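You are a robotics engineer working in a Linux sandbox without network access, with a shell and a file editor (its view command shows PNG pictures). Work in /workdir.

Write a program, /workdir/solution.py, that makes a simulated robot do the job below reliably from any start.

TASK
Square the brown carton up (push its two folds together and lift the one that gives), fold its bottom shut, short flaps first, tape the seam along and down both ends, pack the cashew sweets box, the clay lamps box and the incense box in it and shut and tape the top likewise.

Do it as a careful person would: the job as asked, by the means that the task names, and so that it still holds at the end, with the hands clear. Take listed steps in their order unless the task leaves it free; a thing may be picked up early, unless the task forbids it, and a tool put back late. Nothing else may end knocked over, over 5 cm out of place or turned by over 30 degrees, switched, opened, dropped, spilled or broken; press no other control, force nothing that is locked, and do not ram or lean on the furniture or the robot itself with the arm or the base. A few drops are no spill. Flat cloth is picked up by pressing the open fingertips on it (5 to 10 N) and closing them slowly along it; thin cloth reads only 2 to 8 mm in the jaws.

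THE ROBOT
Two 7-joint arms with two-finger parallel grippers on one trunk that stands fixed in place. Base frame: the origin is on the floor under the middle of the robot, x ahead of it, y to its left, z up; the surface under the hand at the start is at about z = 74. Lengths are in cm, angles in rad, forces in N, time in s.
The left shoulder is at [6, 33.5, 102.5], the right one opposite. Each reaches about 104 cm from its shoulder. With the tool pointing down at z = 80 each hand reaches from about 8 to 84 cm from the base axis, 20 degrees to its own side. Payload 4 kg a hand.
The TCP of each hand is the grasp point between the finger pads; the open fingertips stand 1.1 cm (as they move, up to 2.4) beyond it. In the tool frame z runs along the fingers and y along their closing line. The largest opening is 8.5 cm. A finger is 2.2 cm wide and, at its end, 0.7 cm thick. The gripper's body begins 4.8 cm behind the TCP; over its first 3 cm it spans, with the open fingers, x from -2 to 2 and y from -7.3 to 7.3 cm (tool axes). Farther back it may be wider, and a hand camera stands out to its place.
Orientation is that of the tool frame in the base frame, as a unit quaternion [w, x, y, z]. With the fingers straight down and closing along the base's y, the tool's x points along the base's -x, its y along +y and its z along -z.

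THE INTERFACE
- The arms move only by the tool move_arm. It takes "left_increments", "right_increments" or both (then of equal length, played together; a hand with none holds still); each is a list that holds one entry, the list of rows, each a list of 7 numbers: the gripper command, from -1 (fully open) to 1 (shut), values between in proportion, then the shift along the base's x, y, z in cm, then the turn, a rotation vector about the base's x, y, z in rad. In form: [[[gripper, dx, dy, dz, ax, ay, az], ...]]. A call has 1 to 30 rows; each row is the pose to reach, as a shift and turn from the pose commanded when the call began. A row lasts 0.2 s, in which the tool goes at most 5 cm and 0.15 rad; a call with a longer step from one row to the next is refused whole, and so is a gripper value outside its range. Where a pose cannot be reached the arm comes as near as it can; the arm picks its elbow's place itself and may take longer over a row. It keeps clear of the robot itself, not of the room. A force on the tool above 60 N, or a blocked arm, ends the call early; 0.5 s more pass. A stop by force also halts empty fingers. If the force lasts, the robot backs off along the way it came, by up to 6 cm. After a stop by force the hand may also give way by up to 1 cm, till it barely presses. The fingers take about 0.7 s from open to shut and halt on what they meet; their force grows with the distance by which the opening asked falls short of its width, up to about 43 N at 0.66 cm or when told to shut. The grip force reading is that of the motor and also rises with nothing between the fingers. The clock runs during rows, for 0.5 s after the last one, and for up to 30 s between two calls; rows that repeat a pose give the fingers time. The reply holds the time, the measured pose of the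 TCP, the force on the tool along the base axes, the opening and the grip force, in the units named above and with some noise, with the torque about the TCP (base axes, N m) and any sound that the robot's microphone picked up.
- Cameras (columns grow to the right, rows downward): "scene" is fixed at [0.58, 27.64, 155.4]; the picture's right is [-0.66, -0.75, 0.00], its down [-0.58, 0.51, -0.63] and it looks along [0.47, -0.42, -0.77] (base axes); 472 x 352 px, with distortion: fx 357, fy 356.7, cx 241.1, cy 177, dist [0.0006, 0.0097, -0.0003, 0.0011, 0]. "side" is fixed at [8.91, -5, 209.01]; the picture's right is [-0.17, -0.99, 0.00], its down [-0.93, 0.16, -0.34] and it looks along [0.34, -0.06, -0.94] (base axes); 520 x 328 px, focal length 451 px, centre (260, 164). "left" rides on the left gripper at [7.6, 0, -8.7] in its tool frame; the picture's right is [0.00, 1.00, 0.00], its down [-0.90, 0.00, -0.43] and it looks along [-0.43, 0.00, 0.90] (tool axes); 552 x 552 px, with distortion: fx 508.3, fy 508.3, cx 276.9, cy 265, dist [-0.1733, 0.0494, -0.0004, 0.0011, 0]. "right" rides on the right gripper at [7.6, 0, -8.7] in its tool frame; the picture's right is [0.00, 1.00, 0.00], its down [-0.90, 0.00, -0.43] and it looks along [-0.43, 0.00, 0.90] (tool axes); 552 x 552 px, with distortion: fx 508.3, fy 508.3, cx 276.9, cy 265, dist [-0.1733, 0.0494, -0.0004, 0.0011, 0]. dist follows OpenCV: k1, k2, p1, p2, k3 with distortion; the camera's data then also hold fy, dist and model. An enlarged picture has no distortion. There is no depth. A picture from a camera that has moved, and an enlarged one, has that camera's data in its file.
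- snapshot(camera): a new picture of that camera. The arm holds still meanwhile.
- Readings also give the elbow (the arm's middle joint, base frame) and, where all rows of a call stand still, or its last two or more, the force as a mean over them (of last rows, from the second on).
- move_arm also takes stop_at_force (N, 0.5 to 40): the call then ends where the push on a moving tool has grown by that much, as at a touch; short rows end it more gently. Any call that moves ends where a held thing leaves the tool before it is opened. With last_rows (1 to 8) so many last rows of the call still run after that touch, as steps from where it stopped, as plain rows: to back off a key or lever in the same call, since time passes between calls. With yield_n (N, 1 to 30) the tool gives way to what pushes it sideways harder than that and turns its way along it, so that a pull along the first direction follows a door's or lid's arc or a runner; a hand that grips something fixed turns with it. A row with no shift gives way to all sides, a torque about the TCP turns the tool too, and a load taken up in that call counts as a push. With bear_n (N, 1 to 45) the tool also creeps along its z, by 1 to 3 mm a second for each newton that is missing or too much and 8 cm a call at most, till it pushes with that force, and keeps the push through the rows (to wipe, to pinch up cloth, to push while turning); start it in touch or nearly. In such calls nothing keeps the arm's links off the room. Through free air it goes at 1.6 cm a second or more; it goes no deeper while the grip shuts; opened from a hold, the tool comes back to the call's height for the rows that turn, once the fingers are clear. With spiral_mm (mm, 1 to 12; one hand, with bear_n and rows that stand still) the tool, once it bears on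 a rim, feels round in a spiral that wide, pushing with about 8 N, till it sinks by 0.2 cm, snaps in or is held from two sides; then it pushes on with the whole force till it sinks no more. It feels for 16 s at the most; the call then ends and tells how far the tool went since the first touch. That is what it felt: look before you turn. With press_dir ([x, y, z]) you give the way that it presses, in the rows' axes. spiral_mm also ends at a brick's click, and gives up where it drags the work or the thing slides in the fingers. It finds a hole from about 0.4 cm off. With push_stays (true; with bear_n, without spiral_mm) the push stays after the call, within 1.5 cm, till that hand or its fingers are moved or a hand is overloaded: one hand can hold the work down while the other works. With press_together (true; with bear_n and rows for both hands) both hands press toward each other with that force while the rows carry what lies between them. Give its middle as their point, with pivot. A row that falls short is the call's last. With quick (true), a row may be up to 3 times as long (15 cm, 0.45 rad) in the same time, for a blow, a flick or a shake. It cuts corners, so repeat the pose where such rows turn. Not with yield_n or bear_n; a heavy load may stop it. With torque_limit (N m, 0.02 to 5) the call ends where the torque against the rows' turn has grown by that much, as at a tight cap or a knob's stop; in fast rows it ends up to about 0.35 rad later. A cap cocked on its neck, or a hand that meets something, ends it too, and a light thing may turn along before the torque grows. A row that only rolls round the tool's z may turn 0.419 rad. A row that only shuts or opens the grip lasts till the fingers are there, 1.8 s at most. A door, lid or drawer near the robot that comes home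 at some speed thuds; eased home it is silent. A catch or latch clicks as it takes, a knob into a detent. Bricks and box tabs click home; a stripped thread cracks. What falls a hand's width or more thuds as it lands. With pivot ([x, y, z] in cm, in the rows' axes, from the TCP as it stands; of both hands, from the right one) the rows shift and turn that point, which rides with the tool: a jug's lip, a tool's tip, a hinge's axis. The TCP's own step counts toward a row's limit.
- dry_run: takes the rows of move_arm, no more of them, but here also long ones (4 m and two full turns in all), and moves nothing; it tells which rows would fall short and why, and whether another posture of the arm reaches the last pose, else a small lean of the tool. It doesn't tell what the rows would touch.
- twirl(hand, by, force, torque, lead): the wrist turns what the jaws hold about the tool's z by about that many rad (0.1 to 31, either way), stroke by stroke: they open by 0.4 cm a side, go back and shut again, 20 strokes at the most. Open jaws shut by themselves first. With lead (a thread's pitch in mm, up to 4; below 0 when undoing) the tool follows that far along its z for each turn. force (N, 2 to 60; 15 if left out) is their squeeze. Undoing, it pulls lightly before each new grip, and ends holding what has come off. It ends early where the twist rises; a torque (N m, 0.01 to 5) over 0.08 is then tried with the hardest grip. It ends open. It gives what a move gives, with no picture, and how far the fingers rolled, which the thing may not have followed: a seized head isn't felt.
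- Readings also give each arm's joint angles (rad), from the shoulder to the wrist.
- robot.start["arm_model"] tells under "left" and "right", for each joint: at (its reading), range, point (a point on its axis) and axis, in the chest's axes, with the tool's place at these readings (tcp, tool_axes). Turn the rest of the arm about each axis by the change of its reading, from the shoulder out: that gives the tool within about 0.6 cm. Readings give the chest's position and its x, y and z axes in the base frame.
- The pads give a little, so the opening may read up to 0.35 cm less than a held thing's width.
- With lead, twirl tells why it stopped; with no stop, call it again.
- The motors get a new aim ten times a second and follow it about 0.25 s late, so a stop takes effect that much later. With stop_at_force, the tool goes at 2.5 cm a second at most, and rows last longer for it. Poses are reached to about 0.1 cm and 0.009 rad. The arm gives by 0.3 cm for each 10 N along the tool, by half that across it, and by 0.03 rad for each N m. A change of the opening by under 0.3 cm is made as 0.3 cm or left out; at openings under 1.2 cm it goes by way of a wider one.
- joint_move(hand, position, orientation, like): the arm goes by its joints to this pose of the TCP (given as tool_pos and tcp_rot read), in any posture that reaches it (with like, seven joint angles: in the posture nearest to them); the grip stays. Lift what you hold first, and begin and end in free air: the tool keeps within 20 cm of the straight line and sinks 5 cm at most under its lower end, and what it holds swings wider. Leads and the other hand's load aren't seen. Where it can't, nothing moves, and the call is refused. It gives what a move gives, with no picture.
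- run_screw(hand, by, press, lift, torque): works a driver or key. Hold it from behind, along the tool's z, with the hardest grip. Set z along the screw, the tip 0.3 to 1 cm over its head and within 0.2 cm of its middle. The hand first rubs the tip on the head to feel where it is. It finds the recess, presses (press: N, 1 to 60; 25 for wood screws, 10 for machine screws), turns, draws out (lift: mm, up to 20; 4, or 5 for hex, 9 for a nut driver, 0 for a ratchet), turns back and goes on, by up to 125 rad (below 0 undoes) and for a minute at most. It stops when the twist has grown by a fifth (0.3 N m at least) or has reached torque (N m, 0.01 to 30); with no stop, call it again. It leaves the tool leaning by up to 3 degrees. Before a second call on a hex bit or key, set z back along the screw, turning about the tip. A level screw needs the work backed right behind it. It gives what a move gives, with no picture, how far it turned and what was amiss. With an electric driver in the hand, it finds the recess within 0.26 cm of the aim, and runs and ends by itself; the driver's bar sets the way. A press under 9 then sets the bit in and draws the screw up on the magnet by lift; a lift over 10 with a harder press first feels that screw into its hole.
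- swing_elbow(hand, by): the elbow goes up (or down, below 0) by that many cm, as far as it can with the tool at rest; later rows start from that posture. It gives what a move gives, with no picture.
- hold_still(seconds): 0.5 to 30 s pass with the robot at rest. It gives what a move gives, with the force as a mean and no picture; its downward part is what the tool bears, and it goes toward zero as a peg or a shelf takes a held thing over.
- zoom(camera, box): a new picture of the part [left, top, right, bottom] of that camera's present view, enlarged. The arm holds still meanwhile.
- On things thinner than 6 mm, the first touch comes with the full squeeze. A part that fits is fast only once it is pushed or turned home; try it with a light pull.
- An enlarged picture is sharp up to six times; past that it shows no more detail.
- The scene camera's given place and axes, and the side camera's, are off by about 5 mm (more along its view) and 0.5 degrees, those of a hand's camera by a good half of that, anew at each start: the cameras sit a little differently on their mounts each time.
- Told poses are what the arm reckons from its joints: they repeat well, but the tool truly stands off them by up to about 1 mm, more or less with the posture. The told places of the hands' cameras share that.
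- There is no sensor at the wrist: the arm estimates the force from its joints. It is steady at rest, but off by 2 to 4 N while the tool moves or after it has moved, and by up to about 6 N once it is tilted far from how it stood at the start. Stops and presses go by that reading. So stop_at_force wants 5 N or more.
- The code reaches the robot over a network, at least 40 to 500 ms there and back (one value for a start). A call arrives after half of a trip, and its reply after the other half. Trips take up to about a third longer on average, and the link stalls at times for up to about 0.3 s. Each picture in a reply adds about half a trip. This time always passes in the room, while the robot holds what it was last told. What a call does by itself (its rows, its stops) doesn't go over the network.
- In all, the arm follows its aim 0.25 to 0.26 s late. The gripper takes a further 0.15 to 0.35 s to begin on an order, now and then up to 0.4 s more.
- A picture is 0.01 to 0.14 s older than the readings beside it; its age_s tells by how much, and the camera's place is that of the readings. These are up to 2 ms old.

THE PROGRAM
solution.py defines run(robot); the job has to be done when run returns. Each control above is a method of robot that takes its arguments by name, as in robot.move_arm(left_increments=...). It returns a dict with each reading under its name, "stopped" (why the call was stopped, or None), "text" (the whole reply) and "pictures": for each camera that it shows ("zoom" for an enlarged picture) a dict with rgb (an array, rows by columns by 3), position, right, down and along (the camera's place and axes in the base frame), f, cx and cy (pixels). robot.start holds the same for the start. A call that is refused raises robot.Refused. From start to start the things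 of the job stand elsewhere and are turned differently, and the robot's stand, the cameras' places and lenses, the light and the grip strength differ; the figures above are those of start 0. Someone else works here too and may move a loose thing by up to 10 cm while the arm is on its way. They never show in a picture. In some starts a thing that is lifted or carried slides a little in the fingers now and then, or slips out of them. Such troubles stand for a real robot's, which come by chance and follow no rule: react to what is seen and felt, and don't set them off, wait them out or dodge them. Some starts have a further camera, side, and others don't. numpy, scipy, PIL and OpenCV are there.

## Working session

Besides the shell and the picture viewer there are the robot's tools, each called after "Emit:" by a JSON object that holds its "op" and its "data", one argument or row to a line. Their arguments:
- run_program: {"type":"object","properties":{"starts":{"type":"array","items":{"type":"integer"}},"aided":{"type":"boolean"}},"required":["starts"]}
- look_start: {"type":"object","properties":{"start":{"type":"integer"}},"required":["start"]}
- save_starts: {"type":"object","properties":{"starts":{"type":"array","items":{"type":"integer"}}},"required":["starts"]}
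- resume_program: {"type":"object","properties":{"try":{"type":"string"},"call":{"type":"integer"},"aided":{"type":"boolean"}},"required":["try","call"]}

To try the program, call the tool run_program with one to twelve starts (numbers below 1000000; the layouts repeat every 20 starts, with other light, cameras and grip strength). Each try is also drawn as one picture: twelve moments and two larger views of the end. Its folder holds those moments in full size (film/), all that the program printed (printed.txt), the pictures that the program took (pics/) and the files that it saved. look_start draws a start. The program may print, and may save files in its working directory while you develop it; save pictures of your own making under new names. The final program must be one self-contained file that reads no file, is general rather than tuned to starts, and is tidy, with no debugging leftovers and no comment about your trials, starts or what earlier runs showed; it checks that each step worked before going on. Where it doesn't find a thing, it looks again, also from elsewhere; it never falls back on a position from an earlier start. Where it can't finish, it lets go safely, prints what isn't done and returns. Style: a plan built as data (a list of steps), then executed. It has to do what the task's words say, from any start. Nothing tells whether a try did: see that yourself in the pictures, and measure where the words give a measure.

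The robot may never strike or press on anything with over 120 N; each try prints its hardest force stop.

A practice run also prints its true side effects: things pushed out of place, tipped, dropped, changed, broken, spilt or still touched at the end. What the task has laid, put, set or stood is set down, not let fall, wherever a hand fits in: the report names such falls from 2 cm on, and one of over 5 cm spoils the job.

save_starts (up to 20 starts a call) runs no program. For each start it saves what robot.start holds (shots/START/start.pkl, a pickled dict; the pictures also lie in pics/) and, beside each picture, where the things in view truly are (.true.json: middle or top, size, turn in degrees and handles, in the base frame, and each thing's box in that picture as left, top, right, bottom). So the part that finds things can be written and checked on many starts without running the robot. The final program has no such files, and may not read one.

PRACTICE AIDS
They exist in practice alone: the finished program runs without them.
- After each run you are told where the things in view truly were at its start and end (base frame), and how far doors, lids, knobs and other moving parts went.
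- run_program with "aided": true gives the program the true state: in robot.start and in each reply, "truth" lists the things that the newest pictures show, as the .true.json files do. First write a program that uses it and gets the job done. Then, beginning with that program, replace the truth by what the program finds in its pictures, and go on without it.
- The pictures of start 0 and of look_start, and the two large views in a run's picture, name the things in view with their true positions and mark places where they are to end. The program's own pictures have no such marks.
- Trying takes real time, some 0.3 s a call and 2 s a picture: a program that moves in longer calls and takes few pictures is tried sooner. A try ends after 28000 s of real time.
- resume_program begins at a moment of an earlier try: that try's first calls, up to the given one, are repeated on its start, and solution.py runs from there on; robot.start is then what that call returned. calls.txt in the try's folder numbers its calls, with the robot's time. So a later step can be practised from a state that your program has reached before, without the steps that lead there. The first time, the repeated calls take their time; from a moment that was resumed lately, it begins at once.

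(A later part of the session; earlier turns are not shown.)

Emit:
{"op": "run_program", "data": {
  "starts": [55,56,92,77,63,64,40,41,42,45,46,47],
  "aided": true
}}

```text
start 55: the program ran to its end; ended at 698 s after 335 calls; force stops 0; side effects: none; picture: runs/063_start55/film.png
truly, at the start (base frame, cm): brown carton middle [52.5, -7.5, 74.2], turned -84.0 degrees; cashew sweets box middle [39.1, 22.1, 75.7], turned 168.0 degrees; brown carton inside top [48.0, -8.0, 82.8], turned -84.0 degrees; clay lamps box middle [53.1, 11.0, 75.9], turned -10.0 degrees; incense box middle [57.8, 28.4, 75.2], turned 148.0 degrees; brown carton back bottom flap middle [45.0, -25.4, 75.2], turned to 0.0 degrees (shut 90.0, open 0.0); brown carton front bottom flap middle [43.1, -8.5, 74.2], turned to 0.0 degrees (shut 90.0, open 0.0); brown carton right bottom flap middle [45.7, -28.8, 74.5], turned to -0.0 degrees (shut 90.0, open 0.0); brown carton left bottom flap middle [43.1, -5.0, 74.9], turned to 0.0 degrees (shut 90.0, open 0.0); brown carton back wall middle [54.3, -24.4, 75.2], turned to 178.0 degrees (shut 90.0, open 0.0); brown carton left wall middle [52.1, -4.0, 74.9], turned to 2.0 degrees (shut 90.0, open 0.0); brown carton right wall middle [54.7, -27.9, 74.5], turned to 2.0 degrees (shut 90.0, open 0.0); brown carton left top flap middle [61.0, -3.0, 74.9], turned to 0.0 degrees (shut 90.0, open 0.0); brown carton back top flap middle [63.6, -23.4, 75.2], turned to 0.0 degrees (shut 90.0, open 0.0); brown carton front top flap middle [61.8, -6.5, 74.2], turned to 0.0 degrees (shut 90.0, open 0.0); brown carton right top flap middle [63.6, -26.9, 74.5], turned to -0.0 degrees (shut 90.0, open 0.0)
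truly, at the end (base frame, cm): brown carton middle [53.7, -8.2, 79.2], turned -92.0 degrees; cashew sweets box middle [44.7, -16.6, 76.4], turned 178.0 degrees; brown carton inside top [45.0, -7.8, 74.8], turned -92.0 degrees; clay lamps box middle [45.1, -3.1, 76.6], turned -3.0 degrees; incense box middle [44.9, -9.6, 75.7], turned 178.0 degrees; brown carton left top flap middle [45.3, 0.0, 83.9], turned to 89.9 degrees (shut 90.0, open 0.0); brown carton right top flap middle [44.7, -15.7, 83.9], turned to 89.9 degrees (shut 90.0, open 0.0); brown carton left wall middle [45.4, 4.3, 79.2], turned to 89.6 degrees (shut 90.0, open 0.0); brown carton right wall middle [44.6, -20.1, 79.2], turned to 89.6 degrees (shut 90.0, open 0.0); red tape gun middle [48.9, -50.8, 76.9], turned 10.0 degrees; brown carton back top flap middle [40.6, -7.8, 84.3], turned to 90.2 degrees (shut 90.0, open 0.0); brown carton front top flap middle [49.4, -8.0, 84.3], turned to 90.2 degrees (shut 90.0, open 0.0); brown carton left bottom flap middle [45.3, 0.0, 74.5], turned to 89.7 degrees (shut 90.0, open 0.0); brown carton back wall middle [36.3, -7.6, 79.2], turned to 90.4 degrees (shut 90.0, open 0.0); brown carton back bottom flap middle [40.6, -7.8, 74.2], turned to 90.0 degrees (shut 90.0, open 0.0); brown carton front bottom flap middle [49.4, -8.0, 74.2], turned to 90.0 degrees (shut 90.0, open 0.0)
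truly, parts that move: brown carton back bottom flap turns from 90 (shut) to 0 (open) degrees: 0 at the start, -1.4 to 90.3 on the way, 90 at the end; brown carton front bottom flap turns from 90 (shut) to 0 (open) degrees: 0 at the start, -2.6 to 90.3 on the way, 90 at the end; brown carton right bottom flap turns from 90 (shut) to 0 (open) degrees: -0 at the start, -0 to 99 on the way, 89.7 at the end; brown carton left bottom flap turns from 90 (shut) to 0 (open) degrees: 0 at the start, 0 to 93.6 on the way, 89.7 at the end; brown carton back wall turns from 90 (shut) to 0 (open) degrees: 178 at the start, 45.4 to 178 on the way, 90.4 at the end; brown carton left wall turns from 90 (shut) to 0 (open) degrees: 2 at the start, 2 to 134.6 on the way, 89.6 at the end; brown carton right wall turns from 90 (shut) to 0 (open) degrees: 2 at the start, 2 to 134.6 on the way, 89.6 at the end; brown carton left top flap turns from 90 (shut) to 0 (open) degrees: 0 at the start, 0 to 90 on the way, 89.9 at the end
done to step 24, call 335, 697.2 s

start 56: the program ran to its end; ended at 713 s after 352 calls; force stops 0; side effects: none; picture: runs/063_start56/film.png
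truly, at the start (base frame, cm): cashew sweets box middle [33.7, 8.7, 75.7], turned 91.0 degrees; brown carton inside top [31.6, -19.7, 82.8], turned -94.0 degrees; clay lamps box middle [48.5, 6.2, 75.9], turned -120.0 degrees; incense box middle [63.1, 13.5, 75.2], turned 100.0 degrees; brown carton back top flap middle [44.2, -37.6, 75.2], turned to 0.0 degrees (shut 90.0, open 0.0); brown carton front top flap middle [45.4, -20.7, 74.2], turned to 0.0 degrees (shut 90.0, open 0.0); brown carton right top flap middle [43.6, -41.1, 74.5], turned to -0.0 degrees (shut 90.0, open 0.0); brown carton left top flap middle [45.3, -17.2, 74.9], turned to 0.0 degrees (shut 90.0, open 0.0); brown carton back wall middle [34.9, -37.0, 75.2], turned to 178.0 degrees (shut 90.0, open 0.0); brown carton right wall middle [34.6, -40.5, 74.5], turned to 2.0 degrees (shut 90.0, open 0.0); brown carton left wall middle [36.3, -16.5, 74.9], turned to 2.0 degrees (shut 90.0, open 0.0); brown carton back bottom flap middle [25.5, -36.3, 75.2], turned to 0.0 degrees (shut 90.0, open 0.0); brown carton front bottom flap middle [26.7, -19.4, 74.2], turned to 0.0 degrees (shut 90.0, open 0.0); brown carton right bottom flap middle [25.7, -39.8, 74.5], turned to -0.0 degrees (shut 90.0, open 0.0); brown carton left bottom flap middle [27.4, -15.9, 74.9], turned to 0.0 degrees (shut 90.0, open 0.0); red tape gun middle [43.9, -60.6, 76.9], turned 10.0 degrees
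truly, at the end (base frame, cm): brown carton middle [52.0, -10.5, 79.2], turned -93.0 degrees; cashew sweets box middle [43.0, -19.0, 76.4], turned 177.0 degrees; brown carton inside top [43.4, -10.1, 74.8], turned -93.0 degrees; clay lamps box middle [43.5, -5.5, 76.6], turned 177.0 degrees; incense box middle [43.3, -12.1, 75.8], turned 177.0 degrees; brown carton left top flap middle [43.7, -2.2, 83.9], turned to 89.9 degrees (shut 90.0, open 0.0); brown carton right top flap middle [42.9, -17.9, 83.9], turned to 89.9 degrees (shut 90.0, open 0.0); brown carton right wall middle [42.7, -22.3, 79.2], turned to 89.7 degrees (shut 90.0, open 0.0); brown carton left wall middle [43.9, 2.1, 79.2], turned to 89.7 degrees (shut 90.0, open 0.0); brown carton back top flap middle [39.0, -9.9, 84.3], turned to 90.2 degrees (shut 90.0, open 0.0); brown carton front top flap middle [47.7, -10.3, 84.3], turned to 90.2 degrees (shut 90.0, open 0.0); brown carton left bottom flap middle [43.7, -2.2, 74.5], turned to 89.7 degrees (shut 90.0, open 0.0); red tape gun middle [43.9, -60.9, 76.9], turned 12.0 degrees; brown carton back wall middle [34.7, -9.7, 79.2], turned to 90.3 degrees (shut 90.0, open 0.0); brown carton back bottom flap middle [39.0, -9.9, 74.2], turned to 90.0 degrees (shut 90.0, open 0.0); brown carton front bottom flap middle [47.7, -10.3, 74.2], turned to 90.0 degrees (shut 90.0, open 0.0)
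truly, parts that move: brown carton back top flap turns from 90 (shut) to 0 (open) degrees: 0 at the start, 0 to 90.3 on the way, 90.2 at the end; brown carton front top flap turns from 90 (shut) to 0 (open) degrees: 0 at the start, -0.7 to 90.3 on the way, 90.2 at the end; brown carton right top flap turns from 90 (shut) to 0 (open) degrees: -0 at the start, -0 to 97 on the way, 89.9 at the end; brown carton left top flap turns from 90 (shut) to 0 (open) degrees: 0 at the start, 0 to 90 on the way, 89.9 at the end; brown carton back wall turns from 90 (shut) to 0 (open) degrees: 178 at the start, 45.6 to 178 on the way, 90.3 at the end; brown carton right wall turns from 90 (shut) to 0 (open) degrees: 2 at the start, 2 to 134.4 on the way, 89.7 at the end; brown carton left wall turns from 90 (shut) to 0 (open) degrees: 2 at the start, 2 to 134.4 on the way, 89.7 at the end; brown carton back bottom flap turns from 90 (shut) to 0 (open) degrees: 0 at the start, -1.5 to 90.3 on the way, 90 at the end
clear the work site: the incense box slipped out of the fingers
done to step 24, call 352, 712.2 s

start 92: the program ran to its end; ended at 709 s after 339 calls; force stops 0; side effects: none; picture: runs/063_start92/film.png
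truly, at the start (base frame, cm): cashew sweets box middle [50.5, 36.5, 75.7], turned 152.0 degrees; brown carton inside top [40.6, -2.8, 82.8], turned -71.0 degrees; clay lamps box middle [44.7, 22.1, 75.9], turned 115.0 degrees; incense box middle [64.7, 21.0, 75.2], turned -79.0 degrees; brown carton back wall middle [50.4, -17.5, 75.2], turned to 178.0 degrees (shut 90.0, open 0.0); brown carton back top flap middle [59.2, -14.4, 75.2], turned to 0.0 degrees (shut 90.0, open 0.0); brown carton right wall middle [51.5, -20.8, 74.5], turned to 2.0 degrees (shut 90.0, open 0.0); brown carton right top flap middle [60.0, -17.9, 74.5], turned to -0.0 degrees (shut 90.0, open 0.0); brown carton back bottom flap middle [41.5, -20.5, 75.2], turned to 0.0 degrees (shut 90.0, open 0.0); brown carton right bottom flap middle [43.0, -23.7, 74.5], turned to -0.0 degrees (shut 90.0, open 0.0); brown carton front top flap middle [53.7, 1.7, 74.2], turned to 0.0 degrees (shut 90.0, open 0.0); brown carton left wall middle [43.7, 1.9, 74.9], turned to 2.0 degrees (shut 90.0, open 0.0); brown carton left top flap middle [52.2, 4.9, 74.9], turned to 0.0 degrees (shut 90.0, open 0.0); brown carton front bottom flap middle [36.0, -4.4, 74.2], turned to 0.0 degrees (shut 90.0, open 0.0); brown carton left bottom flap middle [35.2, -1.0, 74.9], turned to 0.0 degrees (shut 90.0, open 0.0); carton leaflet middle [82.5, -14.6, 87.3], turned -75.0 degrees
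truly, at the end (base frame, cm): brown carton middle [53.7, -3.0, 79.2], turned -93.0 degrees; cashew sweets box middle [44.4, -11.4, 76.4], turned 177.0 degrees; brown carton inside top [45.0, -2.5, 74.8], turned -93.0 degrees; clay lamps box middle [45.2, 1.9, 76.6], turned 177.0 degrees; incense box middle [44.9, -4.6, 75.8], turned -3.0 degrees; brown carton left top flap middle [45.5, 5.3, 83.9], turned to 89.9 degrees (shut 90.0, open 0.0); brown carton right top flap middle [44.6, -10.4, 83.9], turned to 89.9 degrees (shut 90.0, open 0.0); brown carton left wall middle [45.7, 9.6, 79.2], turned to 89.7 degrees (shut 90.0, open 0.0); brown carton right wall middle [44.4, -14.7, 79.2], turned to 89.7 degrees (shut 90.0, open 0.0); red tape gun middle [49.0, -45.5, 76.9], turned 10.0 degrees; brown carton back top flap middle [40.7, -2.4, 84.3], turned to 90.2 degrees (shut 90.0, open 0.0); brown carton front top flap middle [49.4, -2.8, 84.3], turned to 90.2 degrees (shut 90.0, open 0.0); brown carton left bottom flap middle [45.5, 5.3, 74.5], turned to 89.7 degrees (shut 90.0, open 0.0); brown carton back wall middle [36.4, -2.2, 79.2], turned to 90.3 degrees (shut 90.0, open 0.0); brown carton back bottom flap middle [40.7, -2.4, 74.2], turned to 90.0 degrees (shut 90.0, open 0.0); brown carton front bottom flap middle [49.4, -2.8, 74.2], turned to 90.0 degrees (shut 90.0, open 0.0)
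truly, parts that move: brown carton back wall turns from 90 (shut) to 0 (open) degrees: 178 at the start, 45.8 to 178 on the way, 90.3 at the end; brown carton back top flap turns from 90 (shut) to 0 (open) degrees: 0 at the start, 0 to 90.3 on the way, 90.2 at the end; brown carton right wall turns from 90 (shut) to 0 (open) degrees: 2 at the start, 2 to 134.2 on the way, 89.7 at the end; brown carton right top flap turns from 90 (shut) to 0 (open) degrees: -0 at the start, -0 to 98.4 on the way, 89.9 at the end; brown carton back bottom flap turns from 90 (shut) to 0 (open) degrees: 0 at the start, -1.5 to 90.3 on the way, 90 at the end; brown carton right bottom flap turns from 90 (shut) to 0 (open) degrees: -0 at the start, -0 to 98.6 on the way, 89.7 at the end; brown carton front top flap turns from 90 (shut) to 0 (open) degrees: 0 at the start, -1.9 to 90.3 on the way, 90.2 at the end; brown carton left wall turns from 90 (shut) to 0 (open) degrees: 2 at the start, 2 to 134.2 on the way, 89.7 at the end
done to step 24, call 339, 708.1 s

start 77: the program ran to its end; ended at 709 s after 354 calls; force stops 0; side effects: none; picture: runs/063_start77/film.png
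truly, at the start (base frame, cm): brown carton middle [49.0, -5.1, 74.2], turned -75.0 degrees; cashew sweets box middle [41.8, 17.9, 75.7], turned 112.0 degrees; brown carton inside top [44.7, -6.3, 82.8], turned -75.0 degrees; clay lamps box middle [54.8, 19.9, 75.9], turned -116.0 degrees; incense box middle [67.8, 20.6, 75.2], turned -56.0 degrees; brown carton back wall middle [53.4, -21.5, 75.2], turned to 178.0 degrees (shut 90.0, open 0.0); brown carton back bottom flap middle [44.4, -23.9, 75.2], turned to 0.0 degrees (shut 90.0, open 0.0); brown carton right wall middle [54.4, -24.9, 74.5], turned to 2.0 degrees (shut 90.0, open 0.0); brown carton right bottom flap middle [45.7, -27.2, 74.5], turned to -0.0 degrees (shut 90.0, open 0.0); brown carton back top flap middle [62.5, -19.0, 75.2], turned to 0.0 degrees (shut 90.0, open 0.0); brown carton right top flap middle [63.0, -22.5, 74.5], turned to -0.0 degrees (shut 90.0, open 0.0); brown carton front bottom flap middle [39.9, -7.5, 74.2], turned to 0.0 degrees (shut 90.0, open 0.0); brown carton left wall middle [48.1, -1.7, 74.9], turned to 2.0 degrees (shut 90.0, open 0.0); brown carton left bottom flap middle [39.4, -4.1, 74.9], turned to 0.0 degrees (shut 90.0, open 0.0); brown carton front top flap middle [58.1, -2.6, 74.2], turned to 0.0 degrees (shut 90.0, open 0.0); brown carton left top flap middle [56.8, 0.6, 74.9], turned to 0.0 degrees (shut 90.0, open 0.0)
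truly, at the end (base frame, cm): brown carton middle [54.7, -8.1, 79.2], turned -92.0 degrees; cashew sweets box middle [45.6, -16.5, 76.4], turned 178.0 degrees; brown carton inside top [46.0, -7.8, 74.8], turned -92.0 degrees; clay lamps box middle [46.1, -3.0, 76.6], turned 177.0 degrees; incense box middle [45.9, -9.5, 75.7], turned -2.0 degrees; brown carton left top flap middle [46.3, 0.1, 83.9], turned to 90.0 degrees (shut 90.0, open 0.0); brown carton right top flap middle [45.7, -15.6, 83.9], turned to 90.0 degrees (shut 90.0, open 0.0); brown carton left wall middle [46.4, 4.4, 79.2], turned to 89.8 degrees (shut 90.0, open 0.0); brown carton right wall middle [45.6, -19.9, 79.2], turned to 89.8 degrees (shut 90.0, open 0.0); brown carton back top flap middle [41.6, -7.6, 84.3], turned to 90.2 degrees (shut 90.0, open 0.0); brown carton front top flap middle [50.4, -7.9, 84.3], turned to 90.2 degrees (shut 90.0, open 0.0); brown carton left bottom flap middle [46.3, 0.1, 74.5], turned to 89.7 degrees (shut 90.0, open 0.0); red tape gun middle [54.3, -50.8, 76.9], turned 11.0 degrees; brown carton back wall middle [37.3, -7.5, 79.2], turned to 90.2 degrees (shut 90.0, open 0.0); brown carton back bottom flap middle [41.6, -7.6, 74.2], turned to 90.0 degrees (shut 90.0, open 0.0); brown carton front bottom flap middle [50.4, -7.9, 74.2], turned to 90.0 degrees (shut 90.0, open 0.0)
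truly, parts that move: brown carton back wall turns from 90 (shut) to 0 (open) degrees: 178 at the start, 46.2 to 178 on the way, 90.2 at the end; brown carton back bottom flap turns from 90 (shut) to 0 (open) degrees: 0 at the start, -1.4 to 90.3 on the way, 90 at the end; brown carton right wall turns from 90 (shut) to 0 (open) degrees: 2 at the start, 2 to 133.8 on the way, 89.8 at the end; brown carton right bottom flap turns from 90 (shut) to 0 (open) degrees: -0 at the start, -0 to 97.1 on the way, 89.7 at the end; brown carton back top flap turns from 90 (shut) to 0 (open) degrees: 0 at the start, 0 to 90.3 on the way, 90.2 at the end; brown carton right top flap turns from 90 (shut) to 0 (open) degrees: -0 at the start, -0 to 97.1 on the way, 90 at the end; brown carton front bottom flap turns from 90 (shut) to 0 (open) degrees: 0 at the start, 0 to 90.3 on the way, 90 at the end; brown carton left wall turns from 90 (shut) to 0 (open) degrees: 2 at the start, 2 to 133.8 on the way, 89.8 at the end
pack the cashew sweets box: the fingers met something above the cashew sweets box
done to step 24, call 354, 708.9 s

start 63: the program ran to its end; ended at 840 s after 356 calls; force stops 0; side effects: none; picture: runs/063_start63/film.png
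truly, at the start (base frame, cm): brown carton middle [45.3, -13.4, 74.2], turned -116.0 degrees; cashew sweets box middle [30.7, 21.1, 75.7], turned 53.0 degrees; brown carton inside top [41.3, -11.4, 82.8], turned -116.0 degrees; clay lamps box middle [42.5, 15.7, 75.9], turned -79.0 degrees; incense box middle [60.7, 7.0, 75.2], turned -154.0 degrees; brown carton back top flap middle [46.2, -32.8, 75.2], turned to 0.0 degrees (shut 90.0, open 0.0); brown carton back wall middle [37.8, -28.6, 75.2], turned to 178.0 degrees (shut 90.0, open 0.0); brown carton front top flap middle [53.7, -17.5, 74.2], turned to 0.0 degrees (shut 90.0, open 0.0); brown carton left top flap middle [54.9, -14.2, 74.9], turned to 0.0 degrees (shut 90.0, open 0.0); brown carton left wall middle [46.8, -10.2, 74.9], turned to 2.0 degrees (shut 90.0, open 0.0); brown carton back bottom flap middle [29.4, -24.5, 75.2], turned to 0.0 degrees (shut 90.0, open 0.0); brown carton front bottom flap middle [36.9, -9.3, 74.2], turned to 0.0 degrees (shut 90.0, open 0.0); brown carton left bottom flap middle [38.7, -6.3, 74.9], turned to 0.0 degrees (shut 90.0, open 0.0); carton leaflet middle [77.3, -27.8, 87.3], turned -79.0 degrees; red tape gun middle [43.9, -55.6, 76.9], turned 10.0 degrees
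truly, at the end (base frame, cm): brown carton middle [51.7, -11.0, 79.2], turned -93.0 degrees; cashew sweets box middle [42.4, -19.1, 76.4], turned -3.0 degrees; brown carton inside top [43.1, -10.5, 74.8], turned -93.0 degrees; clay lamps box middle [43.3, -5.8, 76.6], turned -3.0 degrees; incense box middle [42.8, -12.3, 75.7], turned 177.0 degrees; brown carton right top flap middle [42.7, -18.4, 83.9], turned to 89.9 degrees (shut 90.0, open 0.0); brown carton left top flap middle [43.5, -2.7, 83.9], turned to 89.9 degrees (shut 90.0, open 0.0); brown carton right wall middle [42.4, -22.7, 79.2], turned to 89.8 degrees (shut 90.0, open 0.0); brown carton left wall middle [43.7, 1.7, 79.2], turned to 89.8 degrees (shut 90.0, open 0.0); red tape gun middle [43.8, -55.4, 76.9], turned 11.0 degrees; brown carton back top flap middle [38.7, -10.3, 84.3], turned to 90.2 degrees (shut 90.0, open 0.0); brown carton front top flap middle [47.4, -10.7, 84.3], turned to 90.2 degrees (shut 90.0, open 0.0); brown carton left bottom flap middle [43.5, -2.7, 74.5], turned to 89.7 degrees (shut 90.0, open 0.0); brown carton back wall middle [34.4, -10.1, 79.2], turned to 90.2 degrees (shut 90.0, open 0.0); brown carton back bottom flap middle [38.7, -10.3, 74.2], turned to 90.0 degrees (shut 90.0, open 0.0); brown carton front bottom flap middle [47.4, -10.7, 74.2], turned to 90.0 degrees (shut 90.0, open 0.0)
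truly, parts that move: brown carton back top flap turns from 90 (shut) to 0 (open) degrees: 0 at the start, -0.2 to 90.3 on the way, 90.2 at the end; brown carton back wall turns from 90 (shut) to 0 (open) degrees: 178 at the start, 45.9 to 178 on the way, 90.2 at the end; brown carton front top flap turns from 90 (shut) to 0 (open) degrees: 0 at the start, -0.9 to 90.3 on the way, 90.2 at the end; brown carton left top flap turns from 90 (shut) to 0 (open) degrees: 0 at the start, 0 to 90 on the way, 89.9 at the end; brown carton left wall turns from 90 (shut) to 0 (open) degrees: 2 at the start, 2 to 134.1 on the way, 89.8 at the end; brown carton back bottom flap turns from 90 (shut) to 0 (open) degrees: 0 at the start, -1.4 to 90.3 on the way, 90 at the end; brown carton front bottom flap turns from 90 (shut) to 0 (open) degrees: 0 at the start, -0.6 to 90.3 on the way, 90 at the end; brown carton left bottom flap turns from 90 (shut) to 0 (open) degrees: 0 at the start, 0 to 90 on the way, 89.7 at the end
done to step 24, call 356, 839.0 s

start 64: the program ran to its end; ended at 750 s after 355 calls; force stops 0; side effects: none; picture: runs/063_start64/film.png
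truly, at the start (base frame, cm): cashew sweets box middle [39.9, 23.5, 75.7], turned -108.0 degrees; brown carton inside top [45.8, -20.3, 82.8], turned -7.0 degrees; clay lamps box middle [51.5, 13.5, 75.9], turned 64.0 degrees; incense box middle [71.3, 14.9, 75.2], turned -1.0 degrees; brown carton front bottom flap middle [45.2, -25.2, 74.2], turned to 0.0 degrees (shut 90.0, open 0.0); brown carton left bottom flap middle [41.8, -24.4, 74.9], turned to 0.0 degrees (shut 90.0, open 0.0); brown carton left wall middle [42.9, -15.5, 74.9], turned to 2.0 degrees (shut 90.0, open 0.0); brown carton back bottom flap middle [62.1, -27.3, 75.2], turned to 0.0 degrees (shut 90.0, open 0.0); brown carton back wall middle [63.2, -18.0, 75.2], turned to 178.0 degrees (shut 90.0, open 0.0); brown carton left top flap middle [44.0, -6.5, 74.9], turned to 0.0 degrees (shut 90.0, open 0.0); brown carton right bottom flap middle [65.6, -27.3, 74.5], turned to -0.0 degrees (shut 90.0, open 0.0); brown carton front top flap middle [47.5, -6.6, 74.2], turned to 0.0 degrees (shut 90.0, open 0.0); brown carton back top flap middle [64.4, -8.6, 75.2], turned to 0.0 degrees (shut 90.0, open 0.0); brown carton right top flap middle [67.8, -9.4, 74.5], turned to -0.0 degrees (shut 90.0, open 0.0); red tape gun middle [53.9, -55.6, 76.9], turned 10.0 degrees; carton leaflet middle [86.8, -31.1, 87.3], turned -91.0 degrees
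truly, at the end (base frame, cm): brown carton middle [55.1, -10.2, 79.2], turned -92.0 degrees; cashew sweets box middle [46.3, -18.6, 76.4], turned -2.0 degrees; brown carton inside top [46.5, -9.9, 74.8], turned -92.0 degrees; clay lamps box middle [46.5, -5.3, 76.6], turned -3.0 degrees; incense box middle [46.4, -11.8, 75.7], turned -2.0 degrees; brown carton left top flap middle [46.8, -2.1, 83.9], turned to 90.0 degrees (shut 90.0, open 0.0); brown carton right top flap middle [46.1, -17.8, 83.9], turned to 90.0 degrees (shut 90.0, open 0.0); brown carton left wall middle [46.9, 2.2, 79.2], turned to 89.4 degrees (shut 90.0, open 0.0); brown carton right wall middle [45.9, -22.1, 79.2], turned to 89.4 degrees (shut 90.0, open 0.0); brown carton back top flap middle [42.1, -9.9, 84.3], turned to 90.2 degrees (shut 90.0, open 0.0); brown carton front top flap middle [50.8, -10.1, 84.3], turned to 90.2 degrees (shut 90.0, open 0.0); brown carton left bottom flap middle [46.8, -2.1, 74.5], turned to 89.7 degrees (shut 90.0, open 0.0); red tape gun middle [54.2, -55.7, 76.9], turned 9.0 degrees; brown carton back wall middle [37.8, -9.7, 79.2], turned to 90.6 degrees (shut 90.0, open 0.0); brown carton back bottom flap middle [42.1, -9.9, 74.2], turned to 90.0 degrees (shut 90.0, open 0.0); brown carton front bottom flap middle [50.8, -10.1, 74.2], turned to 90.0 degrees (shut 90.0, open 0.0)
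truly, parts that move: brown carton front bottom flap turns from 90 (shut) to 0 (open) degrees: 0 at the start, -2.9 to 90.3 on the way, 90 at the end; brown carton left bottom flap turns from 90 (shut) to 0 (open) degrees: 0 at the start, 0 to 94.1 on the way, 89.7 at the end; brown carton left wall turns from 90 (shut) to 0 (open) degrees: 2 at the start, 2 to 134.3 on the way, 89.4 at the end; brown carton back bottom flap turns from 90 (shut) to 0 (open) degrees: 0 at the start, -1.5 to 90.3 on the way, 90 at the end; brown carton back wall turns from 90 (shut) to 0 (open) degrees: 178 at the start, 45.7 to 178 on the way, 90.6 at the end; brown carton left top flap turns from 90 (shut) to 0 (open) degrees: 0 at the start, 0 to 90 on the way, 90 at the end; brown carton right bottom flap turns from 90 (shut) to 0 (open) degrees: -0 at the start, -0.1 to 99.4 on the way, 89.7 at the end; brown carton front top flap turns from 90 (shut) to 0 (open) degrees: 0 at the start, -1.5 to 90.3 on the way, 90.2 at the end
done to step 24, call 355, 749.3 s

start 40: the program ran to its end; ended at 718 s after 355 calls; force stops 0; side effects: none; picture: runs/063_start40/film.png
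truly, at the start (base frame, cm): brown carton middle [47.0, -16.0, 74.2], turned -76.0 degrees; cashew sweets box middle [37.5, 16.9, 75.7], turned -133.0 degrees; brown carton inside top [42.7, -17.1, 82.8], turned -76.0 degrees; clay lamps box middle [51.1, 7.3, 75.9], turned 71.0 degrees; incense box middle [65.8, 12.4, 75.2], turned 57.0 degrees; brown carton back wall middle [51.0, -32.5, 75.2], turned to 178.0 degrees (shut 90.0, open 0.0); brown carton back top flap middle [60.2, -30.3, 75.2], turned to 0.0 degrees (shut 90.0, open 0.0); brown carton back bottom flap middle [41.9, -34.8, 75.2], turned to 0.0 degrees (shut 90.0, open 0.0); red tape gun middle [48.9, -60.6, 76.9], turned 10.0 degrees; brown carton front top flap middle [56.1, -13.8, 74.2], turned to 0.0 degrees (shut 90.0, open 0.0); brown carton front bottom flap middle [37.9, -18.3, 74.2], turned to 0.0 degrees (shut 90.0, open 0.0); brown carton left wall middle [46.2, -12.6, 74.9], turned to 2.0 degrees (shut 90.0, open 0.0); brown carton left top flap middle [54.9, -10.5, 74.9], turned to 0.0 degrees (shut 90.0, open 0.0); brown carton left bottom flap middle [37.4, -14.7, 74.9], turned to 0.0 degrees (shut 90.0, open 0.0); carton leaflet middle [86.4, -24.1, 87.3], turned -80.0 degrees
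truly, at the end (base frame, cm): brown carton middle [53.6, -10.6, 79.2], turned -92.0 degrees; cashew sweets box middle [44.4, -18.9, 76.4], turned 178.0 degrees; brown carton inside top [44.9, -10.2, 74.8], turned -92.0 degrees; clay lamps box middle [45.1, -5.4, 76.6], turned 176.0 degrees; incense box middle [45.0, -11.9, 75.7], turned -2.0 degrees; brown carton right top flap middle [44.6, -18.1, 83.9], turned to 89.9 degrees (shut 90.0, open 0.0); brown carton left top flap middle [45.3, -2.4, 83.9], turned to 89.9 degrees (shut 90.0, open 0.0); brown carton right wall middle [44.4, -22.4, 79.2], turned to 89.5 degrees (shut 90.0, open 0.0); brown carton left wall middle [45.4, 1.9, 79.2], turned to 89.5 degrees (shut 90.0, open 0.0); brown carton back top flap middle [40.6, -10.1, 84.3], turned to 90.2 degrees (shut 90.0, open 0.0); brown carton front top flap middle [49.3, -10.4, 84.3], turned to 90.2 degrees (shut 90.0, open 0.0); brown carton left bottom flap middle [45.3, -2.4, 74.5], turned to 89.7 degrees (shut 90.0, open 0.0); brown carton back wall middle [36.3, -10.0, 79.2], turned to 90.5 degrees (shut 90.0, open 0.0); red tape gun middle [49.0, -60.6, 76.9], turned 10.0 degrees; brown carton back bottom flap middle [40.6, -10.1, 74.2], turned to 90.0 degrees (shut 90.0, open 0.0); brown carton front bottom flap middle [49.3, -10.4, 74.2], turned to 90.0 degrees (shut 90.0, open 0.0)
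truly, parts that move: brown carton back wall turns from 90 (shut) to 0 (open) degrees: 178 at the start, 45.9 to 178 on the way, 90.5 at the end; brown carton back top flap turns from 90 (shut) to 0 (open) degrees: 0 at the start, -0.1 to 90.3 on the way, 90.2 at the end; brown carton back bottom flap turns from 90 (shut) to 0 (open) degrees: 0 at the start, -1.5 to 90.3 on the way, 90 at the end; brown carton front top flap turns from 90 (shut) to 0 (open) degrees: 0 at the start, -0.8 to 90.3 on the way, 90.2 at the end; brown carton front bottom flap turns from 90 (shut) to 0 (open) degrees: 0 at the start, -2.8 to 90.3 on the way, 90 at the end; brown carton left wall turns from 90 (shut) to 0 (open) degrees: 2 at the start, 2 to 134.1 on the way, 89.5 at the end; brown carton left top flap turns from 90 (shut) to 0 (open) degrees: 0 at the start, 0 to 90 on the way, 89.9 at the end; brown carton left bottom flap turns from 90 (shut) to 0 (open) degrees: 0 at the start, 0 to 94.4 on the way, 89.7 at the end
clear the work site: the fingers met something above the cashew sweets box
done to step 24, call 355, 717.7 s

start 41: the program ran to its end; ended at 850 s after 349 calls; force stops 0; side effects: none; picture: runs/063_start41/film.png
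truly, at the start (base frame, cm): brown carton middle [40.1, -16.2, 74.2], turned -65.0 degrees; cashew sweets box middle [32.2, 14.6, 75.7], turned -78.0 degrees; brown carton inside top [36.0, -18.1, 82.8], turned -65.0 degrees; clay lamps box middle [43.4, 11.9, 75.9], turned -61.0 degrees; incense box middle [56.7, 13.3, 75.2], turned -124.0 degrees; brown carton back top flap middle [55.7, -27.8, 75.2], turned to 0.0 degrees (shut 90.0, open 0.0); brown carton back wall middle [47.2, -31.7, 75.2], turned to 178.0 degrees (shut 90.0, open 0.0); brown carton back bottom flap middle [38.6, -35.6, 75.2], turned to 0.0 degrees (shut 90.0, open 0.0); brown carton front top flap middle [48.6, -12.3, 74.2], turned to 0.0 degrees (shut 90.0, open 0.0); carton leaflet middle [75.9, -23.0, 87.3], turned -78.0 degrees; brown carton left top flap middle [46.8, -9.3, 74.9], turned to 0.0 degrees (shut 90.0, open 0.0); brown carton left wall middle [38.6, -13.1, 74.9], turned to 2.0 degrees (shut 90.0, open 0.0); brown carton front bottom flap middle [31.6, -20.2, 74.2], turned to 0.0 degrees (shut 90.0, open 0.0); brown carton left bottom flap middle [30.5, -16.8, 74.9], turned to 0.0 degrees (shut 90.0, open 0.0); red tape gun middle [43.9, -55.6, 76.9], turned 10.0 degrees
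truly, at the end (base frame, cm): brown carton middle [51.7, -10.6, 79.2], turned -93.0 degrees; cashew sweets box middle [42.6, -18.8, 76.4], turned -2.0 degrees; brown carton inside top [43.1, -10.1, 74.8], turned -93.0 degrees; clay lamps box middle [43.2, -5.5, 76.6], turned -3.0 degrees; incense box middle [42.8, -12.0, 75.7], turned 178.0 degrees; brown carton left top flap middle [43.5, -2.3, 83.9], turned to 89.9 degrees (shut 90.0, open 0.0); brown carton right top flap middle [42.6, -18.0, 83.9], turned to 89.9 degrees (shut 90.0, open 0.0); brown carton left wall middle [43.7, 2.0, 79.2], turned to 89.7 degrees (shut 90.0, open 0.0); brown carton right wall middle [42.4, -22.3, 79.2], turned to 89.7 degrees (shut 90.0, open 0.0); red tape gun middle [44.2, -55.5, 76.9], turned 10.0 degrees; brown carton back top flap middle [38.7, -10.0, 84.3], turned to 90.2 degrees (shut 90.0, open 0.0); brown carton front top flap middle [47.4, -10.4, 84.3], turned to 90.2 degrees (shut 90.0, open 0.0); brown carton left bottom flap middle [43.5, -2.3, 74.5], turned to 89.7 degrees (shut 90.0, open 0.0); brown carton back wall middle [34.4, -9.7, 79.2], turned to 90.3 degrees (shut 90.0, open 0.0); brown carton back bottom flap middle [38.7, -10.0, 74.2], turned to 90.0 degrees (shut 90.0, open 0.0); brown carton front bottom flap middle [47.4, -10.4, 74.2], turned to 90.0 degrees (shut 90.0, open 0.0)
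truly, parts that move: brown carton back top flap turns from 90 (shut) to 0 (open) degrees: 0 at the start, -0.6 to 90.3 on the way, 90.2 at the end; brown carton back wall turns from 90 (shut) to 0 (open) degrees: 178 at the start, 45.8 to 178 on the way, 90.3 at the end; brown carton back bottom flap turns from 90 (shut) to 0 (open) degrees: 0 at the start, -1.4 to 90.3 on the way, 90 at the end; brown carton front top flap turns from 90 (shut) to 0 (open) degrees: 0 at the start, -1.2 to 90.3 on the way, 90.2 at the end; brown carton left top flap turns from 90 (shut) to 0 (open) degrees: 0 at the start, 0 to 90 on the way, 89.9 at the end; brown carton left wall turns from 90 (shut) to 0 (open) degrees: 2 at the start, 2 to 134.2 on the way, 89.7 at the end; brown carton front bottom flap turns from 90 (shut) to 0 (open) degrees: 0 at the start, -2.6 to 90.3 on the way, 90 at the end; brown carton left bottom flap turns from 90 (shut) to 0 (open) degrees: 0 at the start, 0 to 94.3 on the way, 89.7 at the end
done to step 24, call 349, 848.2 s

start 42: the program ran to its end; ended at 780 s after 360 calls; force stops 0; side effects: none; picture: runs/063_start42/film.png
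truly, at the start (base frame, cm): brown carton middle [45.9, -14.9, 74.2], turned -92.0 degrees; cashew sweets box middle [41.8, 14.9, 75.7], turned -55.0 degrees; brown carton inside top [41.5, -14.7, 82.8], turned -92.0 degrees; clay lamps box middle [57.6, 9.3, 75.9], turned -94.0 degrees; incense box middle [73.8, 2.5, 75.2], turned -87.0 degrees; brown carton back wall middle [45.4, -31.8, 75.2], turned to 178.0 degrees (shut 90.0, open 0.0); brown carton back top flap middle [54.8, -32.1, 75.2], turned to 0.0 degrees (shut 90.0, open 0.0); brown carton right wall middle [45.3, -35.4, 74.5], turned to 2.0 degrees (shut 90.0, open 0.0); brown carton back bottom flap middle [36.0, -31.6, 75.2], turned to 0.0 degrees (shut 90.0, open 0.0); brown carton right top flap middle [54.3, -35.6, 74.5], turned to -0.0 degrees (shut 90.0, open 0.0); brown carton right bottom flap middle [36.3, -35.1, 74.5], turned to -0.0 degrees (shut 90.0, open 0.0); brown carton left wall middle [46.0, -11.3, 74.9], turned to 2.0 degrees (shut 90.0, open 0.0); brown carton front top flap middle [55.3, -15.1, 74.2], turned to 0.0 degrees (shut 90.0, open 0.0); brown carton front bottom flap middle [36.5, -14.6, 74.2], turned to 0.0 degrees (shut 90.0, open 0.0); brown carton left top flap middle [55.0, -11.6, 74.9], turned to 0.0 degrees (shut 90.0, open 0.0); brown carton left bottom flap middle [37.0, -11.1, 74.9], turned to 0.0 degrees (shut 90.0, open 0.0)
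truly, at the end (base frame, cm): brown carton middle [55.0, -10.3, 79.2], turned -92.0 degrees; cashew sweets box middle [46.2, -18.6, 76.4], turned -2.0 degrees; brown carton inside top [46.3, -9.9, 74.8], turned -92.0 degrees; clay lamps box middle [46.4, -5.2, 76.6], turned -3.0 degrees; incense box middle [46.2, -11.7, 75.7], turned -2.0 degrees; brown carton left top flap middle [46.7, -2.1, 83.9], turned to 89.9 degrees (shut 90.0, open 0.0); brown carton right top flap middle [46.0, -17.8, 83.9], turned to 89.9 degrees (shut 90.0, open 0.0); brown carton left wall middle [46.8, 2.2, 79.2], turned to 89.5 degrees (shut 90.0, open 0.0); brown carton right wall middle [45.8, -22.2, 79.2], turned to 89.5 degrees (shut 90.0, open 0.0); brown carton back top flap middle [42.0, -9.9, 84.3], turned to 90.2 degrees (shut 90.0, open 0.0); brown carton front top flap middle [50.7, -10.1, 84.3], turned to 90.2 degrees (shut 90.0, open 0.0); brown carton left bottom flap middle [46.7, -2.1, 74.5], turned to 89.7 degrees (shut 90.0, open 0.0); red tape gun middle [54.3, -55.5, 76.9], turned 11.0 degrees; brown carton back wall middle [37.7, -9.7, 79.2], turned to 90.5 degrees (shut 90.0, open 0.0); brown carton back bottom flap middle [42.0, -9.9, 74.2], turned to 90.0 degrees (shut 90.0, open 0.0); brown carton front bottom flap middle [50.7, -10.1, 74.2], turned to 90.0 degrees (shut 90.0, open 0.0)
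truly, parts that move: brown carton back wall turns from 90 (shut) to 0 (open) degrees: 178 at the start, 46.1 to 178 on the way, 90.5 at the end; brown carton back top flap turns from 90 (shut) to 0 (open) degrees: 0 at the start, -0.3 to 90.3 on the way, 90.2 at the end; brown carton right wall turns from 90 (shut) to 0 (open) degrees: 2 at the start, 2 to 133.9 on the way, 89.5 at the end; brown carton back bottom flap turns from 90 (shut) to 0 (open) degrees: 0 at the start, -1.4 to 90.3 on the way, 90 at the end; brown carton right top flap turns from 90 (shut) to 0 (open) degrees: -0 at the start, -0 to 97 on the way, 89.9 at the end; brown carton right bottom flap turns from 90 (shut) to 0 (open) degrees: -0 at the start, -0 to 98.2 on the way, 89.7 at the end; brown carton left wall turns from 90 (shut) to 0 (open) degrees: 2 at the start, 2 to 133.9 on the way, 89.5 at the end; brown carton front top flap turns from 90 (shut) to 0 (open) degrees: 0 at the start, -1 to 90.3 on the way, 90.2 at the end
pack the clay lamps box: the clay lamps box slipped out of the fingers
done to step 24, call 360, 779.2 s

start 45: the program ran to its end; ended at 711 s after 354 calls; force stops 0; side effects: none; picture: runs/063_start45/film.png
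truly, at the start (base frame, cm): brown carton middle [40.8, -17.4, 74.2], turned -109.0 degrees; cashew sweets box middle [27.4, 13.7, 75.7], turned -60.0 degrees; brown carton inside top [36.6, -15.9, 82.8], turned -109.0 degrees; clay lamps box middle [37.4, 5.0, 75.9], turned -89.0 degrees; incense box middle [47.6, 12.6, 75.2], turned -105.0 degrees; brown carton front top flap middle [49.7, -20.5, 74.2], turned to 0.0 degrees (shut 90.0, open 0.0); brown carton left top flap middle [50.4, -17.0, 74.9], turned to 0.0 degrees (shut 90.0, open 0.0); brown carton back top flap middle [44.0, -36.5, 75.2], turned to 0.0 degrees (shut 90.0, open 0.0); carton leaflet middle [69.5, -20.3, 87.3], turned -107.0 degrees; brown carton left wall middle [42.0, -14.1, 74.9], turned to 2.0 degrees (shut 90.0, open 0.0); brown carton back wall middle [35.2, -33.4, 75.2], turned to 178.0 degrees (shut 90.0, open 0.0); brown carton right top flap middle [42.5, -39.7, 74.5], turned to -0.0 degrees (shut 90.0, open 0.0); brown carton right wall middle [34.0, -36.7, 74.5], turned to 2.0 degrees (shut 90.0, open 0.0); brown carton left bottom flap middle [33.5, -11.1, 74.9], turned to 0.0 degrees (shut 90.0, open 0.0); brown carton front bottom flap middle [31.9, -14.3, 74.2], turned to 0.0 degrees (shut 90.0, open 0.0); brown carton back bottom flap middle [26.3, -30.3, 75.2], turned to 0.0 degrees (shut 90.0, open 0.0)
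truly, at the end (base frame, cm): brown carton middle [46.7, -10.7, 79.2], turned -92.0 degrees; cashew sweets box middle [37.6, -18.8, 76.4], turned -2.0 degrees; brown carton inside top [38.0, -10.4, 74.8], turned -92.0 degrees; brown carton right top flap middle [37.9, -18.0, 83.9], turned to 90.0 degrees (shut 90.0, open 0.0); brown carton left top flap middle [38.1, -2.3, 83.9], turned to 90.0 degrees (shut 90.0, open 0.0); brown carton right wall middle [37.6, -22.3, 79.2], turned to 91.7 degrees (shut 90.0, open 0.0); brown carton left wall middle [38.3, 2.0, 79.2], turned to 91.7 degrees (shut 90.0, open 0.0); brown carton back top flap middle [33.7, -9.8, 84.3], turned to 90.2 degrees (shut 90.0, open 0.0); brown carton front top flap middle [42.4, -10.5, 84.3], turned to 90.2 degrees (shut 90.0, open 0.0); brown carton right bottom flap middle [37.9, -18.0, 74.5], turned to 89.7 degrees (shut 90.0, open 0.0); brown carton left bottom flap middle [38.1, -2.3, 74.5], turned to 89.7 degrees (shut 90.0, open 0.0); red tape gun middle [38.7, -60.5, 76.9], turned 10.0 degrees; brown carton back wall middle [29.3, -9.6, 79.2], turned to 88.3 degrees (shut 90.0, open 0.0); brown carton back bottom flap middle [33.7, -9.8, 74.2], turned to 90.0 degrees (shut 90.0, open 0.0); carton leaflet middle [69.5, -20.3, 87.3], turned -107.0 degrees
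truly, parts that move: brown carton front top flap turns from 90 (shut) to 0 (open) degrees: 0 at the start, -1.4 to 90.3 on the way, 90.2 at the end; brown carton left top flap turns from 90 (shut) to 0 (open) degrees: 0 at the start, 0 to 90 on the way, 90 at the end; brown carton back top flap turns from 90 (shut) to 0 (open) degrees: 0 at the start, 0 to 90.3 on the way, 90.2 at the end; brown carton left wall turns from 90 (shut) to 0 (open) degrees: 2 at the start, 2 to 134.6 on the way, 91.7 at the end; brown carton back wall turns from 90 (shut) to 0 (open) degrees: 178 at the start, 45.4 to 178 on the way, 88.3 at the end; brown carton right top flap turns from 90 (shut) to 0 (open) degrees: -0 at the start, -0 to 98.4 on the way, 90 at the end; brown carton right wall turns from 90 (shut) to 0 (open) degrees: 2 at the start, 2 to 134.6 on the way, 91.7 at the end; brown carton left bottom flap turns from 90 (shut) to 0 (open) degrees: 0 at the start, 0 to 90 on the way, 89.7 at the end
pack the cashew sweets box: the fingers met something above the cashew sweets box
done to step 24, call 354, 710.8 s

start 46: the program ran to its end; ended at 845 s after 352 calls; force stops 0; side effects: none; picture: runs/063_start46/film.png
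truly, at the start (base frame, cm): brown carton middle [42.8, -15.0, 74.2], turned -64.0 degrees; cashew sweets box middle [35.2, 16.2, 75.7], turned 87.0 degrees; brown carton inside top [38.8, -16.9, 82.8], turned -64.0 degrees; clay lamps box middle [44.3, 9.7, 75.9], turned -92.0 degrees; incense box middle [57.4, 11.8, 75.2], turned 20.0 degrees; brown carton back wall middle [50.1, -30.3, 75.2], turned to 178.0 degrees (shut 90.0, open 0.0); brown carton back top flap middle [58.6, -26.2, 75.2], turned to 0.0 degrees (shut 90.0, open 0.0); brown carton back bottom flap middle [41.7, -34.3, 75.2], turned to 0.0 degrees (shut 90.0, open 0.0); brown carton left wall middle [41.3, -11.8, 74.9], turned to 2.0 degrees (shut 90.0, open 0.0); brown carton front top flap middle [51.3, -10.9, 74.2], turned to 0.0 degrees (shut 90.0, open 0.0); brown carton left top flap middle [49.4, -7.9, 74.9], turned to 0.0 degrees (shut 90.0, open 0.0); brown carton front bottom flap middle [34.3, -19.0, 74.2], turned to 0.0 degrees (shut 90.0, open 0.0); brown carton left bottom flap middle [33.2, -15.7, 74.9], turned to 0.0 degrees (shut 90.0, open 0.0); carton leaflet middle [81.6, -24.7, 87.3], turned -87.0 degrees; red tape gun middle [43.9, -60.6, 76.9], turned 10.0 degrees
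truly, at the end (base frame, cm): brown carton middle [51.9, -10.3, 79.2], turned -92.0 degrees; cashew sweets box middle [42.8, -18.8, 76.4], turned 177.0 degrees; brown carton inside top [43.2, -10.1, 74.8], turned -92.0 degrees; clay lamps box middle [43.3, -5.4, 76.6], turned -3.0 degrees; incense box middle [42.9, -11.9, 75.7], turned -2.0 degrees; brown carton left top flap middle [43.5, -2.2, 83.9], turned to 89.9 degrees (shut 90.0, open 0.0); brown carton right top flap middle [42.9, -18.0, 83.9], turned to 90.0 degrees (shut 90.0, open 0.0); brown carton left wall middle [43.6, 2.1, 79.2], turned to 89.6 degrees (shut 90.0, open 0.0); brown carton right wall middle [42.8, -22.3, 79.2], turned to 89.6 degrees (shut 90.0, open 0.0); brown carton back top flap middle [38.8, -10.0, 84.3], turned to 90.2 degrees (shut 90.0, open 0.0); brown carton front top flap middle [47.6, -10.2, 84.3], turned to 90.2 degrees (shut 90.0, open 0.0); brown carton left bottom flap middle [43.5, -2.2, 74.5], turned to 89.7 degrees (shut 90.0, open 0.0); red tape gun middle [44.2, -60.5, 76.9], turned 10.0 degrees; brown carton back wall middle [34.5, -9.9, 79.2], turned to 90.4 degrees (shut 90.0, open 0.0); brown carton back bottom flap middle [38.8, -10.0, 74.2], turned to 90.0 degrees (shut 90.0, open 0.0); brown carton front bottom flap middle [47.6, -10.2, 74.2], turned to 90.0 degrees (shut 90.0, open 0.0)
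truly, parts that move: brown carton back wall turns from 90 (shut) to 0 (open) degrees: 178 at the start, 45.5 to 178 on the way, 90.4 at the end; brown carton back top flap turns from 90 (shut) to 0 (open) degrees: 0 at the start, 0 to 90.3 on the way, 90.2 at the end; brown carton back bottom flap turns from 90 (shut) to 0 (open) degrees: 0 at the start, -1.5 to 90.3 on the way, 90 at the end; brown carton left wall turns from 90 (shut) to 0 (open) degrees: 2 at the start, 2 to 134.5 on the way, 89.6 at the end; brown carton front top flap turns from 90 (shut) to 0 (open) degrees: 0 at the start, -0.9 to 90.3 on the way, 90.2 at the end; brown carton left top flap turns from 90 (shut) to 0 (open) degrees: 0 at the start, 0 to 90 on the way, 89.9 at the end; brown carton front bottom flap turns from 90 (shut) to 0 (open) degrees: 0 at the start, -3.6 to 90.3 on the way, 90 at the end; brown carton left bottom flap turns from 90 (shut) to 0 (open) degrees: 0 at the start, 0 to 94.3 on the way, 89.7 at the end
pack the clay lamps box: the clay lamps box slipped out of the fingers
done to step 24, call 352, 843.1 s

start 47: the program ran to its end; ended at 774 s after 351 calls; force stops 0; side effects: none; picture: runs/063_start47/film.png
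truly, at the start (base frame, cm): brown carton middle [43.9, -15.3, 74.2], turned -85.0 degrees; cashew sweets box middle [32.3, 13.5, 75.7], turned -102.0 degrees; brown carton inside top [39.4, -15.6, 82.8], turned -85.0 degrees; clay lamps box middle [43.6, 14.7, 75.9], turned -98.0 degrees; incense box middle [58.7, 16.4, 75.2], turned -18.0 degrees; brown carton back top flap middle [54.7, -31.4, 75.2], turned to 0.0 degrees (shut 90.0, open 0.0); brown carton back wall middle [45.3, -32.2, 75.2], turned to 178.0 degrees (shut 90.0, open 0.0); brown carton right top flap middle [54.6, -34.9, 74.5], turned to -0.0 degrees (shut 90.0, open 0.0); brown carton front top flap middle [53.2, -14.5, 74.2], turned to 0.0 degrees (shut 90.0, open 0.0); brown carton right wall middle [45.6, -35.7, 74.5], turned to 2.0 degrees (shut 90.0, open 0.0); brown carton left top flap middle [52.6, -11.0, 74.9], turned to 0.0 degrees (shut 90.0, open 0.0); brown carton left wall middle [43.6, -11.8, 74.9], turned to 2.0 degrees (shut 90.0, open 0.0); brown carton back bottom flap middle [36.0, -33.0, 75.2], turned to 0.0 degrees (shut 90.0, open 0.0); carton leaflet middle [79.1, -30.4, 87.3], turned -97.0 degrees; brown carton right bottom flap middle [36.7, -36.5, 74.5], turned to -0.0 degrees (shut 90.0, open 0.0); brown carton front bottom flap middle [34.5, -16.1, 74.2], turned to 0.0 degrees (shut 90.0, open 0.0)
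truly, at the end (base frame, cm): brown carton middle [51.9, -10.5, 79.2], turned -92.0 degrees; cashew sweets box middle [43.0, -19.0, 76.4], turned -1.0 degrees; brown carton inside top [43.2, -10.2, 74.8], turned -92.0 degrees; clay lamps box middle [43.4, -5.8, 76.6], turned -2.0 degrees; incense box middle [43.0, -12.3, 75.7], turned -1.0 degrees; brown carton right top flap middle [42.9, -18.2, 83.9], turned to 90.0 degrees (shut 90.0, open 0.0); brown carton left top flap middle [43.5, -2.4, 83.9], turned to 90.0 degrees (shut 90.0, open 0.0); brown carton right wall middle [42.8, -22.5, 79.2], turned to 89.5 degrees (shut 90.0, open 0.0); brown carton left wall middle [43.6, 1.9, 79.2], turned to 89.5 degrees (shut 90.0, open 0.0); red tape gun middle [44.6, -55.4, 76.9], turned 10.0 degrees; brown carton back top flap middle [38.9, -10.2, 84.3], turned to 90.2 degrees (shut 90.0, open 0.0); brown carton front top flap middle [47.6, -10.4, 84.3], turned to 90.2 degrees (shut 90.0, open 0.0); brown carton left bottom flap middle [43.5, -2.4, 74.5], turned to 89.7 degrees (shut 90.0, open 0.0); brown carton back wall middle [34.5, -10.1, 79.2], turned to 90.5 degrees (shut 90.0, open 0.0); brown carton back bottom flap middle [38.9, -10.2, 74.2], turned to 90.0 degrees (shut 90.0, open 0.0); brown carton front bottom flap middle [47.6, -10.4, 74.2], turned to 90.0 degrees (shut 90.0, open 0.0)
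truly, parts that move: brown carton back top flap turns from 90 (shut) to 0 (open) degrees: 0 at the start, 0 to 90.3 on the way, 90.2 at the end; brown carton back wall turns from 90 (shut) to 0 (open) degrees: 178 at the start, 45.9 to 178 on the way, 90.5 at the end; brown carton right top flap turns from 90 (shut) to 0 (open) degrees: -0 at the start, -0 to 97.7 on the way, 90 at the end; brown carton front top flap turns from 90 (shut) to 0 (open) degrees: 0 at the start, -1 to 90.3 on the way, 90.2 at the end; brown carton right wall turns from 90 (shut) to 0 (open) degrees: 2 at the start, 2 to 134.1 on the way, 89.5 at the end; brown carton left top flap turns from 90 (shut) to 0 (open) degrees: 0 at the start, 0 to 90 on the way, 90 at the end; brown carton left wall turns from 90 (shut) to 0 (open) degrees: 2 at the start, 2 to 134.1 on the way, 89.5 at the end; brown carton back bottom flap turns from 90 (shut) to 0 (open) degrees: 0 at the start, -1.5 to 90.3 on the way, 90 at the end
done to step 24, call 351, 773.5 s
```

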